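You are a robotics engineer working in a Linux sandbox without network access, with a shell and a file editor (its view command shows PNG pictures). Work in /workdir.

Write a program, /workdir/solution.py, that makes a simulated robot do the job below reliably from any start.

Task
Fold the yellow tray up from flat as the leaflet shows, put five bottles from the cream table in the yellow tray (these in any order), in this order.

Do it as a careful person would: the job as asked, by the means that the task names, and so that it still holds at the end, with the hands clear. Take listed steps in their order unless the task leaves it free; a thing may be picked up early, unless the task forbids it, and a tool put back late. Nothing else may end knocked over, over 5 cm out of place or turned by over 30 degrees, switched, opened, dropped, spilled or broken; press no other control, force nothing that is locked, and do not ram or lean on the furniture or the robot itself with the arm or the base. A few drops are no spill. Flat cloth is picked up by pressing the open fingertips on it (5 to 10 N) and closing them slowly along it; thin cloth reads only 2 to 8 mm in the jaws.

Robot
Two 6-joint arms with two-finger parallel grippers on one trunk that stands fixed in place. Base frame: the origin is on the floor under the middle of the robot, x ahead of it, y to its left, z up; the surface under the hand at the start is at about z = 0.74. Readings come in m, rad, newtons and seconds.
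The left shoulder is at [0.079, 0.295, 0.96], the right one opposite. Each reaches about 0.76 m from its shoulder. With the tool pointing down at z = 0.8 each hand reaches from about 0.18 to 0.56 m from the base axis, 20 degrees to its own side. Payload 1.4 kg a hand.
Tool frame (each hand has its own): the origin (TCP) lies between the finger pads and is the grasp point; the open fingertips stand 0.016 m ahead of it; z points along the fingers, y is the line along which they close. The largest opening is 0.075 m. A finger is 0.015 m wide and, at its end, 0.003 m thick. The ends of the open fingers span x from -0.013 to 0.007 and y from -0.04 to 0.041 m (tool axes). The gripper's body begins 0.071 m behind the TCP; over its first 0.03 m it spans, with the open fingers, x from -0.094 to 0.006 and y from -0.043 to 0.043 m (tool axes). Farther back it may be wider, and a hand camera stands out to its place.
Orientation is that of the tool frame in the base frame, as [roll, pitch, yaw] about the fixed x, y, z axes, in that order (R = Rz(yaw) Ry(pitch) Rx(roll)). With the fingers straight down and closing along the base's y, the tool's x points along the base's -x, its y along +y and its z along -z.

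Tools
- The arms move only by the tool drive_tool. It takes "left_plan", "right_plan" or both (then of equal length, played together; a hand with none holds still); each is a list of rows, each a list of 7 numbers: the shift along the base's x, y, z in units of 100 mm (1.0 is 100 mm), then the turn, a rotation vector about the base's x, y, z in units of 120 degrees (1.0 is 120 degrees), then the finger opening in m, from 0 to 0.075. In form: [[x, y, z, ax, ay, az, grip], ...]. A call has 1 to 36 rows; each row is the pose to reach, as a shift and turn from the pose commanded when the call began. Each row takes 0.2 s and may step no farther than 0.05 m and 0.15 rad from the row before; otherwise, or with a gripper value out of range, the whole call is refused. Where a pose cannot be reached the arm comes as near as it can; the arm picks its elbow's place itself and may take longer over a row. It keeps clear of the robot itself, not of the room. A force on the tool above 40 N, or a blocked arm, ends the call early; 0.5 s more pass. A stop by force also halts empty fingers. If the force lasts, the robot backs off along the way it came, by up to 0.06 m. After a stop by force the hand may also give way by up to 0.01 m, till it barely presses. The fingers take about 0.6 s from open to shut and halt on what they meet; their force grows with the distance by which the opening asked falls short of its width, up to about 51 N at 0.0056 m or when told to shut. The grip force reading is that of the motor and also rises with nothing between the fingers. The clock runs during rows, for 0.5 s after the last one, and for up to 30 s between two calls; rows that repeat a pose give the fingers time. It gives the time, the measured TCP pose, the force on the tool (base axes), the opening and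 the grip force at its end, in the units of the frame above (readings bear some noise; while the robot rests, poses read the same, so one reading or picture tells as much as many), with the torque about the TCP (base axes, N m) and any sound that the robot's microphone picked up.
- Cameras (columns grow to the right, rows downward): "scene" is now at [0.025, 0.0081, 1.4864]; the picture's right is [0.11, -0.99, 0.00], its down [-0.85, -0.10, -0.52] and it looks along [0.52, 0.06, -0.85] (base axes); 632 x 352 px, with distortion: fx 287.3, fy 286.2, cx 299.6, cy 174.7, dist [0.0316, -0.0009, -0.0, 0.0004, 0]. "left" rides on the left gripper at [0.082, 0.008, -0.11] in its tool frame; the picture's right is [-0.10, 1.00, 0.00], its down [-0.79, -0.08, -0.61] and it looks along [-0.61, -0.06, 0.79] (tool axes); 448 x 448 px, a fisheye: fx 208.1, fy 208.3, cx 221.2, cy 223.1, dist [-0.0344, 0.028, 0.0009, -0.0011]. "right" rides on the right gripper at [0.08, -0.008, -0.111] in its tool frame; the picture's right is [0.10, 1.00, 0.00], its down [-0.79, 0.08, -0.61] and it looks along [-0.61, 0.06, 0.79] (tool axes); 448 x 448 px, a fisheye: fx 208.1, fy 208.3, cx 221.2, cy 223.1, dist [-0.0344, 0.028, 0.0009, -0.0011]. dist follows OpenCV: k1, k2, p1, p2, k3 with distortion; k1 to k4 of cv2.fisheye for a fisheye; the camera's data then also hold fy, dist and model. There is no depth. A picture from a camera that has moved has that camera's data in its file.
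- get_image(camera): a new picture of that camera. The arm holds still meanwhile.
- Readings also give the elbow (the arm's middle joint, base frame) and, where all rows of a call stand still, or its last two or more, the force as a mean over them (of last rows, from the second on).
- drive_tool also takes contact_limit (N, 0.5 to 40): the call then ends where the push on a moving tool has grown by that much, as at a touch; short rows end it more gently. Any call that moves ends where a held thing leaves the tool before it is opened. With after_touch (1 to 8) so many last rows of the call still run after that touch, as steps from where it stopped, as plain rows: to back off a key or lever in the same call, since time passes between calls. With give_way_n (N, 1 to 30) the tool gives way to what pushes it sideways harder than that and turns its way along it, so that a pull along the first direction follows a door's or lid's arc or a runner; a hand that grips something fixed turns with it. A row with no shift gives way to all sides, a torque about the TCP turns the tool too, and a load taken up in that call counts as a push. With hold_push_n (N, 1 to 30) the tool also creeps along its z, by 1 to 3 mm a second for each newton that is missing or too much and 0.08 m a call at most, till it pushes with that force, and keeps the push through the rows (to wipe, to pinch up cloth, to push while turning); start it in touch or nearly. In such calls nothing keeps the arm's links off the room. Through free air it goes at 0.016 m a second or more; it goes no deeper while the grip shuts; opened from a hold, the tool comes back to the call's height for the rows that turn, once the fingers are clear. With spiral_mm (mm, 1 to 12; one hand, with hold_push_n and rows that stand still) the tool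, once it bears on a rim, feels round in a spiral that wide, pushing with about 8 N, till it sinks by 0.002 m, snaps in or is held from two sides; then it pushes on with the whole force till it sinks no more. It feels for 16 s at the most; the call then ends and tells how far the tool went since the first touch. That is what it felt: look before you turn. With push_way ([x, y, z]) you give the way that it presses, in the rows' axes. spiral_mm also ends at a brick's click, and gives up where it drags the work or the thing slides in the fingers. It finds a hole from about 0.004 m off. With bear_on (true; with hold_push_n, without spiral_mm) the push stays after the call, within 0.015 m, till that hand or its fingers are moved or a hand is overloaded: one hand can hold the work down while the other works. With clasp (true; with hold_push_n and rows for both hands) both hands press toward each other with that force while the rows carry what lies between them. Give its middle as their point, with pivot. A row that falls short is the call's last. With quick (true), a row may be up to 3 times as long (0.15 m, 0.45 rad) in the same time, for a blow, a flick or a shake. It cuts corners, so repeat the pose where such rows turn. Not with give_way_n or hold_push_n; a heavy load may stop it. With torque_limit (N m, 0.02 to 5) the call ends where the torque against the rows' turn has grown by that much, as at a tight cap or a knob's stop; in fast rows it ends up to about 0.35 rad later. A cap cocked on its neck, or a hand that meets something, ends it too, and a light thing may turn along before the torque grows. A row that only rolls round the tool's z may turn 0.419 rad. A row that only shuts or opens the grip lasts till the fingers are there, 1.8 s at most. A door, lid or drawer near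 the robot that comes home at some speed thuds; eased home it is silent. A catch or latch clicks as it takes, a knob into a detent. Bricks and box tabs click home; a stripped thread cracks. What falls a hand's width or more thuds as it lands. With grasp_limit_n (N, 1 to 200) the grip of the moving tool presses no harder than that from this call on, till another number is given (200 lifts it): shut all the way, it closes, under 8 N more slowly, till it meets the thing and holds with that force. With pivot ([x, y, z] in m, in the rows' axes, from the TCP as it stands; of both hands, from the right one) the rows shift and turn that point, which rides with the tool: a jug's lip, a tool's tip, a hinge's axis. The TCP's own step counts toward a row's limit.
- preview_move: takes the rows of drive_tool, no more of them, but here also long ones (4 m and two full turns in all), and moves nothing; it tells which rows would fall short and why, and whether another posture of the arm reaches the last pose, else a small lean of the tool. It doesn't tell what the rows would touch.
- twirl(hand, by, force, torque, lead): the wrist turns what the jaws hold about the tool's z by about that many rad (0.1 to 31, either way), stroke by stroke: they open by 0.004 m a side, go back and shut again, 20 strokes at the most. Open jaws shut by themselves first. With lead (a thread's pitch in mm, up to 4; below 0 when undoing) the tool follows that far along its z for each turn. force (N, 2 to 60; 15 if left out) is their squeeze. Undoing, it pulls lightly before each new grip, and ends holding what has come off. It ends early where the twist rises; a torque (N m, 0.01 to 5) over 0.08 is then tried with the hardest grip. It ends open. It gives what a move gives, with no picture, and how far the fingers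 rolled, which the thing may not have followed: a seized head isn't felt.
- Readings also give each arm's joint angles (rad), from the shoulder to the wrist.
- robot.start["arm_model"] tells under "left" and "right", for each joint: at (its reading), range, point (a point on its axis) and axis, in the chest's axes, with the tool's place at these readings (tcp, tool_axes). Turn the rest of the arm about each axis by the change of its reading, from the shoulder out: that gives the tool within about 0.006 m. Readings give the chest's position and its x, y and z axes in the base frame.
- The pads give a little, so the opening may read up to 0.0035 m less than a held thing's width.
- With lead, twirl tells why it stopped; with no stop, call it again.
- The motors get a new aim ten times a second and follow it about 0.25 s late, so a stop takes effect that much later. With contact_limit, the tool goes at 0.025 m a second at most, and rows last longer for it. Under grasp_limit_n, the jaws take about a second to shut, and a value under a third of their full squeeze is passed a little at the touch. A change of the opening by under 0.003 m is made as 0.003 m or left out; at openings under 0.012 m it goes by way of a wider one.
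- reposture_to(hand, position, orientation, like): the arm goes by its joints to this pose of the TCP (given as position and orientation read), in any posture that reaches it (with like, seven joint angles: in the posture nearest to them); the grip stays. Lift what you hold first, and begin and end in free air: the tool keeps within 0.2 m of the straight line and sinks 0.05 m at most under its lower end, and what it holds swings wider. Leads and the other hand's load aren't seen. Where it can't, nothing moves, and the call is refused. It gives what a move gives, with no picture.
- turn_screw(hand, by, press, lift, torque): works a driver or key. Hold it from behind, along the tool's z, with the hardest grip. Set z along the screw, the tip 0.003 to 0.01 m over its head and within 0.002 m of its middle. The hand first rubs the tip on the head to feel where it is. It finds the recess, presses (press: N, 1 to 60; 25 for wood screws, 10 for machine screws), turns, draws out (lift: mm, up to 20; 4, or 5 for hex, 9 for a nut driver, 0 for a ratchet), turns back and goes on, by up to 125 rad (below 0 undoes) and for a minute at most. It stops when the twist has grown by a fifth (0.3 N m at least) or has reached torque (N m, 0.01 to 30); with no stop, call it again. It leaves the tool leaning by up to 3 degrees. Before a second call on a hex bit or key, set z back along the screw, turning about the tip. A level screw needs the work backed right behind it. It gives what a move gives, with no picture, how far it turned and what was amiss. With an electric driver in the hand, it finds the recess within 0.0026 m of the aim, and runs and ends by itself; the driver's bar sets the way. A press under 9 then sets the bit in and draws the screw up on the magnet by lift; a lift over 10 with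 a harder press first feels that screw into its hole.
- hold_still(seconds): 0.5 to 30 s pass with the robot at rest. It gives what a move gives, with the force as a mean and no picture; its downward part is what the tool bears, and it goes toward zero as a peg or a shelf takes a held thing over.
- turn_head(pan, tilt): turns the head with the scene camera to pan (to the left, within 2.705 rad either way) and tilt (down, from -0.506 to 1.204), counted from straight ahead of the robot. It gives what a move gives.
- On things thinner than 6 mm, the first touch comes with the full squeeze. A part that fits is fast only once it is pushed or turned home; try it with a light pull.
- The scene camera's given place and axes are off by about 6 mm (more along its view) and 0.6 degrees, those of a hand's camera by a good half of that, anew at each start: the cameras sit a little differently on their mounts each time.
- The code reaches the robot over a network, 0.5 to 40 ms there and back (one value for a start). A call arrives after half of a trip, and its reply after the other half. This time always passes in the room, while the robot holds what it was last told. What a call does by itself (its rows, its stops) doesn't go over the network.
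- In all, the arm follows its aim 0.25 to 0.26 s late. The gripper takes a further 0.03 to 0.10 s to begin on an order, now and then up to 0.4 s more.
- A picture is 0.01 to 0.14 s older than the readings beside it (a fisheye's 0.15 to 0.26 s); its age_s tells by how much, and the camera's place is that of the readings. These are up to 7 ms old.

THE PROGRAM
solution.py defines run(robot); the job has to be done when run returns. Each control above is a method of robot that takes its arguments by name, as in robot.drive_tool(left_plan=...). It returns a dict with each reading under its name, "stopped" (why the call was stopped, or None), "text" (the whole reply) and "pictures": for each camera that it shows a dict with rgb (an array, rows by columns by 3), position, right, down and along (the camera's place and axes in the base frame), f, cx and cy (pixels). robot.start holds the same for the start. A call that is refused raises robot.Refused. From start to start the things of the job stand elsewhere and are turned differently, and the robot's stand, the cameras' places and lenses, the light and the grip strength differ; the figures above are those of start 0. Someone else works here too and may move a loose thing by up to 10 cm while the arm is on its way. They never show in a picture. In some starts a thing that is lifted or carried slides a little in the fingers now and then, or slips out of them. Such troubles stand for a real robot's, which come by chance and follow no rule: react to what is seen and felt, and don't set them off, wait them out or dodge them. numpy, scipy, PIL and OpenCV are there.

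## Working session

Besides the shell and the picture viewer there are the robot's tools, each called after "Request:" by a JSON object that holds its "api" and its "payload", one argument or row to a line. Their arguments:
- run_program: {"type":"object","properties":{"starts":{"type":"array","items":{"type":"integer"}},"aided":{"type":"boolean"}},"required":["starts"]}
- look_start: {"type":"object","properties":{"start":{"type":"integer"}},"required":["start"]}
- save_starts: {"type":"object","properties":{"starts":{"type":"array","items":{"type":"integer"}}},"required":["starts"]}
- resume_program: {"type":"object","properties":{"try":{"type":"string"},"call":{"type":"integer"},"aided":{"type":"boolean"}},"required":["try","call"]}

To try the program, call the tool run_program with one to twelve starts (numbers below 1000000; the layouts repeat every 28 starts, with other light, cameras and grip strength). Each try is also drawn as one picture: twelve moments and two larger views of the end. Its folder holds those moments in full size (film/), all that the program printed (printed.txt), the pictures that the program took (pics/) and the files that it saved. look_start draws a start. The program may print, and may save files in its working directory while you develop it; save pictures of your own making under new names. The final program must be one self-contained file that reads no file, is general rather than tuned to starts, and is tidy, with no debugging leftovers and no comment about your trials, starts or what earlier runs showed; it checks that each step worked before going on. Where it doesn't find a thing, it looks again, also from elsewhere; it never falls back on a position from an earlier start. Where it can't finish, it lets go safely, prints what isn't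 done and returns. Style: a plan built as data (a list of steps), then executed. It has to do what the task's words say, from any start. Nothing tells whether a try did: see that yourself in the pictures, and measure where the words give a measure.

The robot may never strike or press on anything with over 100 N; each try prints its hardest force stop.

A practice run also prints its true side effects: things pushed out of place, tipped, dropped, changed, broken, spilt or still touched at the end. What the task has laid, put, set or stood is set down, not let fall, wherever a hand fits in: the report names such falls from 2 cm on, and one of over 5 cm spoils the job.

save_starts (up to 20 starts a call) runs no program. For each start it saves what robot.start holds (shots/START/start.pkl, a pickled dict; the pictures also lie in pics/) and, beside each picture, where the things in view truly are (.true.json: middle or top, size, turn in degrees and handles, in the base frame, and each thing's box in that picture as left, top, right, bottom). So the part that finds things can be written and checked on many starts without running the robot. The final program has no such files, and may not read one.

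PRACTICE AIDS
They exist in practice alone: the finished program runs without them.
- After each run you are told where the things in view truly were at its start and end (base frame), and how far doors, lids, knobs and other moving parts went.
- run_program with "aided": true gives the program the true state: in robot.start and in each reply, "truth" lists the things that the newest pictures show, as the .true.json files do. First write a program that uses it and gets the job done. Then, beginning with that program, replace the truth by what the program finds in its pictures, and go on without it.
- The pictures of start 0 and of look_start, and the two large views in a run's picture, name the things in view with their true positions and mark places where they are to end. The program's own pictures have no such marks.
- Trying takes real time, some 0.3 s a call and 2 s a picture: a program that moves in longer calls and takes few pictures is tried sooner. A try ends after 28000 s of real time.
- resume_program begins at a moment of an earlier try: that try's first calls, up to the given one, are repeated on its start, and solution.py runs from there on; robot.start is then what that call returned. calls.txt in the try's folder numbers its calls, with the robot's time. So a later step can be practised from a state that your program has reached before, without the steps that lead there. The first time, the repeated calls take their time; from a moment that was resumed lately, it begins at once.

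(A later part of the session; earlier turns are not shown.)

```bash
cd /workdir && wc -l src/*.py && cat src/a_math.py src/b_kin.py src/c_cam.py src/d_rig.py
```

```text
    74 src/a_math.py
    94 src/b_kin.py
    98 src/c_cam.py
   183 src/d_rig.py
   147 src/e_tray.py
   181 src/f_sight.py
   168 src/g_room.py
   344 src/h_moves.py
   232 src/i_job.py
   496 src/j_steps.py
    39 src/k_plan.py
  2056 total
"""Fold a roll-end card tray up from flat and stand five bottles in it."""
import contextlib
import functools
import itertools
import math
import re

import cv2
import numpy as np
from scipy.ndimage import map_coordinates
from scipy.optimize import least_squares
from scipy.spatial.transform import Rotation

A = np.array
X, Y, UP = np.eye(3)
DOWN = np.diag([-1., 1., -1.])
SIDES = ('left', 'right')
OTHER = {'left': 'right', 'right': 'left'}


class Trouble(Exception):
    """A step did not go as planned."""


# ---------------------------------------------------------------- geometry

def unit(v):
    v = A(v, float)
    return v / length(v)[..., None]


def turn(vector):
    return cv2.Rodrigues(A(vector, float))[0]


def about(axis, degrees):
    return turn(A(axis) * math.radians(degrees))


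def rotvec(R):
    return Rotation.from_matrix(R).as_rotvec()


def square(M):
    """The rotation nearest to M."""
    u, _, vt = np.linalg.svd(M)
    return u @ vt


def swing(start, degrees, toward=UP):
    """The direction start, swung toward another that is square to it."""
    return start * math.cos(math.radians(degrees)) + toward * math.sin(math.radians(degrees))


def aimed(azimuth, lean, roll=0):
    """Fingers down, leaning toward the azimuth, the camera on the low side unless rolled."""
    return about(UP, azimuth) @ about(Y, -lean) @ about(UP, roll) @ DOWN


def wrap(angle):
    return (angle + np.pi) % (2 * np.pi) - np.pi


def dot(a, b):
    return np.einsum('...i,...i', a, b)


def length(v):
    return np.sqrt(dot(v, v))


def box_distance(points, low, high):
    return length(points - np.clip(points, low, high))


# ---------------------------------------------------------------- the arms' kinematics and bulk

JOINTS = [0, 1, 3, 4, 5, 6]
SLACK = .007            # reach left unused: with a straight elbow the joints' friction reads as a great force
# Spheres (x, y, z, radius) that cover a finger, y counted outward from its pad, and the rest of a hand.
FINGER = A([(x, y, z, r) for z, y, r, xs in (
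    (14.5, .7, 1.5, (6, 0, -5)), (8, 1.5, 2.5, (5, -3, -11)), (0, 2.5, 3.5, (4, -7, -17)),
    (-14, 4.5, 6, (2, -13, -28)), (-32, 8, 9, (-1, -22, -42)), (-52, 14, 15, (-6, -30, -55, -80))) for x in xs]) / 1000
PALM = A([(x, y, -78, 20) for x in (-10, -45, -80) for y in (-28, 0, 28)]
         + [(-44, 0, z, 33) for z in (-110, -140, -170, -200)]
         + [(25, 0, -120, 14), (52, 0, -120, 14), (82, 0, -115, 26)]) / 1000
HAND = 2 * len(FINGER) + len(PALM)
RADII = np.r_[FINGER[:, 3], FINGER[:, 3], PALM[:, 3], .048, [.042] * 6]


def hand_spheres(p, R, grip):
    half = np.broadcast_to(A(grip, float) / 2, p.shape[:-1])[..., None, None]
    finger = FINGER[:, :3] + half * Y
    local = np.concatenate([finger, finger * [1, -1, 1], PALM[:, :3] + 0 * half], -2)
    return p[..., None, :] + local @ np.swapaxes(R, -1, -2)


class Chain:
    """Forward and inverse kinematics of one arm; all methods take stacks of poses too."""

    def __init__(self, model, origin, axes):
        self.at = A(model['at'])[JOINTS]
        self.range = A(model['range'])[JOINTS]
        self.points = origin + A(model['point'])[JOINTS] @ axes
        self.axes = unit(A(model['axis'])[JOINTS] @ axes)
        self.tcp = origin + A(model['tcp']) @ axes
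        self.R = square((A(model['tool_axes']) @ axes).T)
        self.skew = A([np.cross(np.eye(3), axis) for axis in self.axes])
        P = self.points
        wrist = P[5] + self.axes[5] * ((P[4] - P[5]) @ self.axes[5])
        self.wrist = self.R.T @ (wrist - self.tcp)
        self.links = [np.linalg.norm(a - b) for a, b in ((P[1], P[2]), (P[2], P[3]), (P[3], wrist))]
        self.shoulder = np.hypot(*(P[1] - P[0])[:2]), P[1][2]
        self.zero = self.angles(self.tcp, self.R)[0]
        slopes = wrap(self.angles(*self.fk(self.at + .01 * np.eye(6))[:2])[0] - self.zero) / .01
        self.to_joints = np.linalg.inv(np.round(slopes))

    def fk(self, q):
        """Tool place and axes, and each joint's point and axis."""
        q = A(q, float) - self.at
        R, t, points, axes = np.eye(3), np.zeros(3), [], []
        for i, K in enumerate(self.skew):
            points.append(R @ self.points[i] + t)
            axes.append(R @ self.axes[i])
            a = q[..., i, None, None]
            R = R @ (np.eye(3) + np.sin(a) * K + (1 - np.cos(a)) * (K @ K))
            t = points[-1] - R @ self.points[i]
        return (R @ self.tcp + t, R @ self.R,
                np.stack(np.broadcast_arrays(*points), -2), np.stack(np.broadcast_arrays(*axes), -2))

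    def angles(self, p, R):
        """The posture as plain geometric angles, and how much reach is left."""
        upper, fore, drop = self.links
        w = p + R @ self.wrist - self.points[0]
        heading = np.arctan2(w[..., 1], w[..., 0])
        out = np.stack([np.cos(heading), np.sin(heading), 0 * heading], -1)
        side, z = np.cross(UP, out), R[..., :, 2]
        pitch = np.arctan2(dot(z, out), -z[..., 2])
        r = dot(w, out) - drop * np.sin(pitch) - self.shoulder[0]
        h = w[..., 2] + self.points[0][2] + drop * np.cos(pitch) - self.shoulder[1]
        d = np.hypot(r, h)
        a = np.arccos(np.clip((upper ** 2 + d ** 2 - fore ** 2) / (2 * upper * d), -1, 1))
        b = np.arccos(np.clip((fore ** 2 + d ** 2 - upper ** 2) / (2 * fore * d), -1, 1))
        ahead = unit(np.cross(z, side))
        roll = np.arctan2(dot(R[..., :, 1], ahead), -dot(R[..., :, 0], ahead))
        rise = np.arctan2(h, r)
        return np.stack([heading, rise + a, rise - b, pitch, np.arcsin(np.clip(dot(z, side), -1, 1)), roll], -1), upper + fore - d

    def ik(self, p, R):
        """Joint angles, and the room left to the nearest limit (rad; below 0 is out of reach)."""
        angles, slack = self.angles(p, R)
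        q = self.at + wrap(angles - self.zero) @ self.to_joints
        q[..., 5] = wrap(q[..., 5])
        room = np.minimum(q - self.range[:, 0], self.range[:, 1] - q).min(-1)
        return q, np.minimum(room, 10 * (slack - SLACK))

    def spheres(self, q, grip):
        """Centres of the spheres (see RADII) that cover hand and forearm."""
        p, R, P, _ = self.fk(q)
        fore = P[..., 3:4, :] + (P[..., 2:3, :] - P[..., 3:4, :]) * np.linspace(0, 1, 6)[:, None]
        return np.concatenate([hand_spheres(p, R, grip), P[..., 4:5, :], fore], -2)


def apart(a, b):
    """Least gap between two arms' spheres."""
    squares = dot(a, a)[..., :, None] + dot(b, b)[..., None, :] - 2 * a @ np.swapaxes(b, -1, -2)
    return ((np.sqrt(abs(squares)) - RADII).min(-1) - RADII).min(-1)


# ---------------------------------------------------------------- cameras

class Camera:
    """A picture with its lens and its place in the base frame."""

    def __init__(self, picture):
        self.rgb = picture['rgb']
        self.p = A(picture['position'], float)
        self.R = square(A([picture['right'], picture['down'], picture['along']]).T)
        self.f = A([picture['f'], picture.get('fy', picture['f'])])
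        self.centre = A([picture['cx'], picture['cy']])
        self.dist = A(picture.get('dist', [0] * 5), float)
        self.fisheye = picture.get('model') == 'fisheye'
        self.doubt = A([.006] * 3 + [.01] * 3)          # of its place (m) and axes (rad)
        self.read_colours()

    def read_colours(self):
        """Maps of each pixel's colour, and of whether it shows card or the robot."""
        smooth = cv2.GaussianBlur(self.rgb.astype(np.float32), (0, 0), .6)
        red, green, blue = np.moveaxis(smooth, -1, 0)
        self.light = (red + green) / 2
        self.yellow = self.light - blue
        self.card = ramp(self.yellow / (self.light + 8), .38, .53) * (green > .58 * red) * (red > .9 * green)
        self.hues = [3 * (red - green) / (red + green + 30), 2 * self.yellow / (self.light + blue + 30), .6 * np.log(self.light + 10)]
        dark = ((smooth.max(2) < 95) & (np.ptp(smooth, axis=2) < 16)).astype(np.uint8)
        self.hidden = grown(cv2.morphologyEx(dark, cv2.MORPH_OPEN, np.ones((7, 7), np.uint8)), 2)
        self.arms = np.zeros_like(dark)

    def hide(self, centres, radii):
        """Mark what lies behind these spheres."""
        distances = np.linalg.norm(centres - self.p, axis=1)
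        ahead = (centres - self.p) @ self.R[:, 2] > .15 * distances
        for pixel, radius in zip(self.project(centres[ahead]), (self.f[0] * radii / distances)[ahead]):
            cv2.circle(self.arms, tuple(int(c) for c in pixel), int(radius + 2), 1, -1)
        self.hidden |= self.arms

    def project(self, points, p=None, R=None):
        """Pixels of points, seen from the camera's place or from another."""
        v = (A(points, float) - (self.p if p is None else p)) @ (self.R if R is None else R)
        d = self.dist
        if self.fisheye:
            r = np.hypot(v[..., 0], v[..., 1]) + 1e-12
            angle = np.minimum(np.arctan2(r, v[..., 2]), 1.7)
            xy = v[..., :2] * (angle * np.polyval([*d[3::-1], 1], angle ** 2) / r)[..., None]
        else:
            x, y = np.moveaxis(np.clip(v[..., :2] / np.maximum(v[..., 2:], 1e-3), -3, 3), -1, 0)
            r = x * x + y * y
            k = 1 + r * (d[0] + r * (d[1] + r * d[4]))
            xy = np.stack([x * k + 2 * d[2] * x * y + d[3] * (r + 2 * x * x),
                           y * k + 2 * d[3] * x * y + d[2] * (r + 2 * y * y)], -1)
        return xy * self.f + self.centre

    def rays(self, pixels):
        xy = (A(pixels, float) - self.centre) / self.f
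        if self.fisheye:
            r = angle = np.hypot(xy[..., 0], xy[..., 1]) + 1e-12
            for _ in range(12):
                angle = r / np.polyval([*self.dist[3::-1], 1], angle ** 2)
            v = np.concatenate([xy * (np.sin(angle) / r)[..., None], np.cos(angle)[..., None]], -1)
        else:
            xy = cv2.undistortPoints(xy.reshape(-1, 1, 2), np.eye(3), self.dist).reshape(xy.shape)
            v = unit(np.concatenate([xy, np.ones_like(xy[..., :1])], -1))
        return v @ self.R.T

    def at_height(self, pixels, z):
        rays = self.rays(pixels)
        return self.p + rays * ((z - self.p[2]) / rays[..., 2])[..., None]


def ramp(value, low, high):
    return np.clip((value - low) / (high - low), 0, 1)


def grown(mask, cells):
    return cv2.dilate(mask.astype(np.uint8), cv2.getStructuringElement(cv2.MORPH_ELLIPSE, (2 * cells + 1,) * 2))


def sample(image, pixels, outside=0., order=1):
    return map_coordinates(image, [pixels[..., 1], pixels[..., 0]], order=order, cval=outside)


def fingertip_pixel(camera, guess):
    """The upper end of the dark finger near a pixel, or None."""
    x0, y0 = np.round(guess).astype(int) - 16
    zoom = 6
    patch = camera.rgb[y0:y0 + 40, x0:x0 + 33].max(2).astype(np.float32)
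    patch = cv2.resize(patch, None, fx=zoom, fy=zoom, interpolation=cv2.INTER_CUBIC)
    dark, light = np.percentile(patch, [4, 70])
    count, labels, stats, _ = cv2.connectedComponentsWithStats((patch < dark + .45 * (light - dark)).astype(np.uint8))
    if count < 2:
        return None
    ys, xs = np.nonzero(labels == 1 + np.argmax(stats[1:, 4]))
    end = ys < ys.min() + 2 * zoom
    if ys.min() == 0 or np.ptp(xs[end]) > 8 * zoom:
        return None
    return A([x0, y0]) + (A([xs[end].mean(), ys.min()]) + .5) / zoom - .5


# ---------------------------------------------------------------- moving the soft arms

OPEN = .075
TIP = A([0, 0, .016])
STIFFNESS = A([80., 80, 80, 10, 10, 10])                # N m / rad
FRICTION = A([.005, .015, .008, .012, .010, .007])      # rad by which a joint trails its command
STRAIN = .14                                            # rad; a joint that is held off by much more counts as blocked
NO_FORCE = np.zeros(3)


class Way:
    """A waypoint: where a point of the tool is to be, the force that it exerts there, and the creases' angles by then."""

    def __init__(self, p, R, grip, force=NO_FORCE, tool=TIP, rows=1, shape=None):
        self.p, self.R, self.grip, self.force = A(p, float), R, grip, A(force, float)
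        self.tool, self.rows, self.shape = tool, rows, shape or {}

    @property
    def tcp(self):
        return self.p - self.R @ self.tool

    def but(self, shift=0, **changes):
        return Way(**{**vars(self), 'p': self.p + shift, **changes})


def trace(start, ways, step=.03, turn_step=.1):
    """TCP places, axes, openings, forces and tool points along straight lines through the waypoints."""
    rows = []
    tcp, R, grip, force = start.tcp, start.R, start.grip, start.force
    for way in ways:
        first, spin = tcp + R @ way.tool, rotvec(way.R @ R.T)
        count = max(way.rows, math.ceil(max(np.linalg.norm(way.p - first) / step, np.linalg.norm(spin) / turn_step) - .05))
        for f in np.arange(1, count + 1) / count:
            axes = turn(spin * f) @ R
            rows.append((first + (way.p - first) * f - axes @ way.tool, axes, grip + (way.grip - grip) * f,
                         force + (way.force - force) * f, way.tool))
        tcp, R, grip, force, _ = rows[-1]
    return [A(column) for column in zip(*rows)]


class Arm:
    """One arm: its readings, its goal, and what the hand camera has taught about its errors."""

    def __init__(self, side, start):
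        self.side, self.sign = side, 1 if side == 'left' else -1
        self.chain = Chain(start['arm_model'][side], A(start['chest position']), A(start['chest axes']))
        self.read = self.goal = self.order = self.chain.at
        self.grip = self.width = start[side + '_grip_width']
        self.force, self.heading = NO_FORCE, np.zeros(6)
        self.offset, self.play, self.friction = np.zeros(6), np.full(6, .005), FRICTION
        self.mount, self.mount_shift, self.mount_turn = None, np.zeros(3), np.zeros(3)
        self.error, self.doubt = np.zeros(3), A([.02] * 3 + [.07] * 3)
        self.in_step = True

    def joints(self):
        return self.read + self.offset - self.play * self.heading

    def pose(self):
        return self.chain.fk(self.joints())[:2]

    def mounted(self, shift=None, twist=None):
        """The hand camera's true place and axes in the tool frame."""
        shift, twist = (self.mount_shift, self.mount_turn) if shift is None else (shift, twist)
        return TIP + turn(twist) @ (self.mount[0] + shift - TIP), turn(twist) @ self.mount[1]

    def point(self, tool=TIP):
        p, R = self.pose()
        return p + R @ tool

    def aim(self, tool=TIP):
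        """The waypoint last driven to."""
        p, R = self.chain.fk(self.goal)[:2]
        return Way(p + R @ tool, R, self.grip, self.force, tool)

    def levers(self, q, tool):
        p, R, points, axes = self.chain.fk(q)
        return np.cross(axes, (p + (R @ tool[..., None])[..., 0])[..., None, :] - points)

    def felt(self, tool=TIP):
        """The force that the tool exerts, from how far the joints stand off their commands."""
        weight = 1 / (STIFFNESS * FRICTION)
        torque = STIFFNESS * (self.order - self.read - self.friction * self.heading)
        return np.linalg.lstsq(self.levers(self.joints(), tool) * weight[:, None], torque * weight, rcond=None)[0]

    def spheres(self):
        return self.chain.spheres(self.joints(), self.grip)

    def spheres_at(self, way):
        return self.chain.spheres(self.chain.ik(way.tcp, way.R)[0], way.grip)


class Rig:
    """The robot's controls, with the joints' give, friction and offsets made up for."""

    def __init__(self, robot):
        self.robot = robot
        self.arms = {side: Arm(side, robot.start) for side in SIDES}
        self.reply, self.clicked, self.scene = robot.start, False, None

    def note(self, reply):
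        if 'left_position' in reply:
            self.reply = reply
            for side, arm in self.arms.items():
                arm.read, arm.width = A(reply[side + '_joint angles'])[JOINTS], reply[side + '_grip_width']
        self.clicked |= 'click' in reply['text']
        return reply

    def move(self, side, ways, step=.03, turn_step=.1, **options):
        arm = self.arms[side]
        p, R, grips, forces, tools = trace(arm.aim(), ways, step, turn_step)
        q, room = arm.chain.ik(p, R)
        if room.min() < -.05:
            raise Trouble(f'the {side} hand cannot reach that far')
        self.drive(side, q, grips, (arm.levers(q, tools) @ forces[..., None])[..., 0], forces, **options)

    def drive(self, side, path, grips, torques, forces, carrying=False, pressing=False, **options):
        """Follow a path of joint angles. A press that is stopped by force has been hard enough, and is wound up."""
        arm, other = self.arms[side], self.arms[OTHER[side]]
        steps, lapses = list(zip(path, grips, torques, forces)), 0
        while steps:
            if not arm.in_step:
                self.get_in_step(side)
            rows, goal, heading, order = [], arm.goal, arm.heading, arm.order
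            for index, (q, grip, torque, force) in enumerate(steps):
                heading = np.clip(heading + (q - goal) / .003, -1, 1)
                give = torque / STIFFNESS
                target = q - arm.offset + heading * (arm.friction + arm.play) + give / max(abs(give).max() / STRAIN, 1)
                target = np.clip(target, arm.chain.range[:, 0] + .005, arm.chain.range[:, 1] - .005)
                (p0, p1), (R0, R1) = arm.chain.fk([order, target])[:2]
                count = math.ceil(max(np.linalg.norm(p1 - p0) / .045, np.linalg.norm(rotvec(R1 @ R0.T)) / .14, .1))
                if len(rows) + count > 36:
                    break
                rows += [(order + (target - order) * k / count, q, heading, grip, force, index) for k in range(1, count + 1)]
                goal, order = q, target
            p, R = arm.chain.fk([arm.order] + [row[0] for row in rows])[:2]
            plan = np.c_[(p[1:] - p[0]) * 10, rotvec(R[1:] @ R[0].T) / math.radians(120),
                         np.clip([row[3] for row in rows], 0, OPEN)]
            reply = self.note(self.robot.drive_tool(**{side + '_plan': plan.tolist()}, **options))
            stop = reply['stopped'] or ('out of reach' if 'out of reach' in reply['text'] else None)
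            where = re.search(r'row (\d+)', stop or '')
            arm.order, arm.goal, arm.heading, arm.grip, arm.force, index = rows[min(int(where[1]), len(rows)) - 1 if where else -1]
            steps = steps[index + (not stop):]
            if reply['stopped']:
                other.order, other.in_step = other.read, False
            if stop:
                arm.order, arm.goal, arm.force, arm.in_step = arm.read, arm.joints(), NO_FORCE, False
                lapses += 1
                if pressing and 'force' in stop and lapses == 1:
                    steps = steps[-1:]
                elif 'left the tool' not in stop or carrying or lapses > 3:
                    raise Trouble(f'the {side} arm was stopped: {stop}')
                if other.force.any():
                    self.move(other.side, [other.aim().but(rows=3)], carrying=True)

    def get_in_step(self, side):
        """After a stop of either arm the commanded pose is unknown; command it anew."""
        arm = self.arms[side]
        p, R = arm.chain.fk(arm.order)[:2]
        with contextlib.suppress(self.robot.Refused):
            self.note(self.robot.reposture_to(hand=side, position=p.tolist(), like=np.insert(arm.order, 2, 0).tolist(),
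                                              orientation=Rotation.from_matrix(R).as_euler('xyz').tolist()))
            arm.in_step = True

    def wait(self, seconds):
        self.note(self.robot.hold_still(seconds=seconds))

    def picture(self, name):
        camera = Camera(self.note(self.robot.get_image(camera=name))['pictures'][name])
        if name in SIDES:
            arm = self.arms[name]
            R = Rotation.from_euler('xyz', self.reply[name + '_orientation']).as_matrix()
            arm.mount = R.T @ (camera.p - self.reply[name + '_position']), R.T @ camera.R
            camera.read, camera.heading, camera.doubt = arm.read, arm.heading, arm.doubt
            (p, R), (place, axes) = arm.pose(), arm.mounted()
            camera.p, camera.R = p + R @ place, R @ axes
        elif self.scene:
            camera.p, camera.R, camera.doubt = *self.scene, A([.002] * 3 + [.003] * 3)
        for side, arm in self.arms.items():
            if side != name:
                camera.hide(arm.spheres(), RADII * 1.2)
        return camera
```

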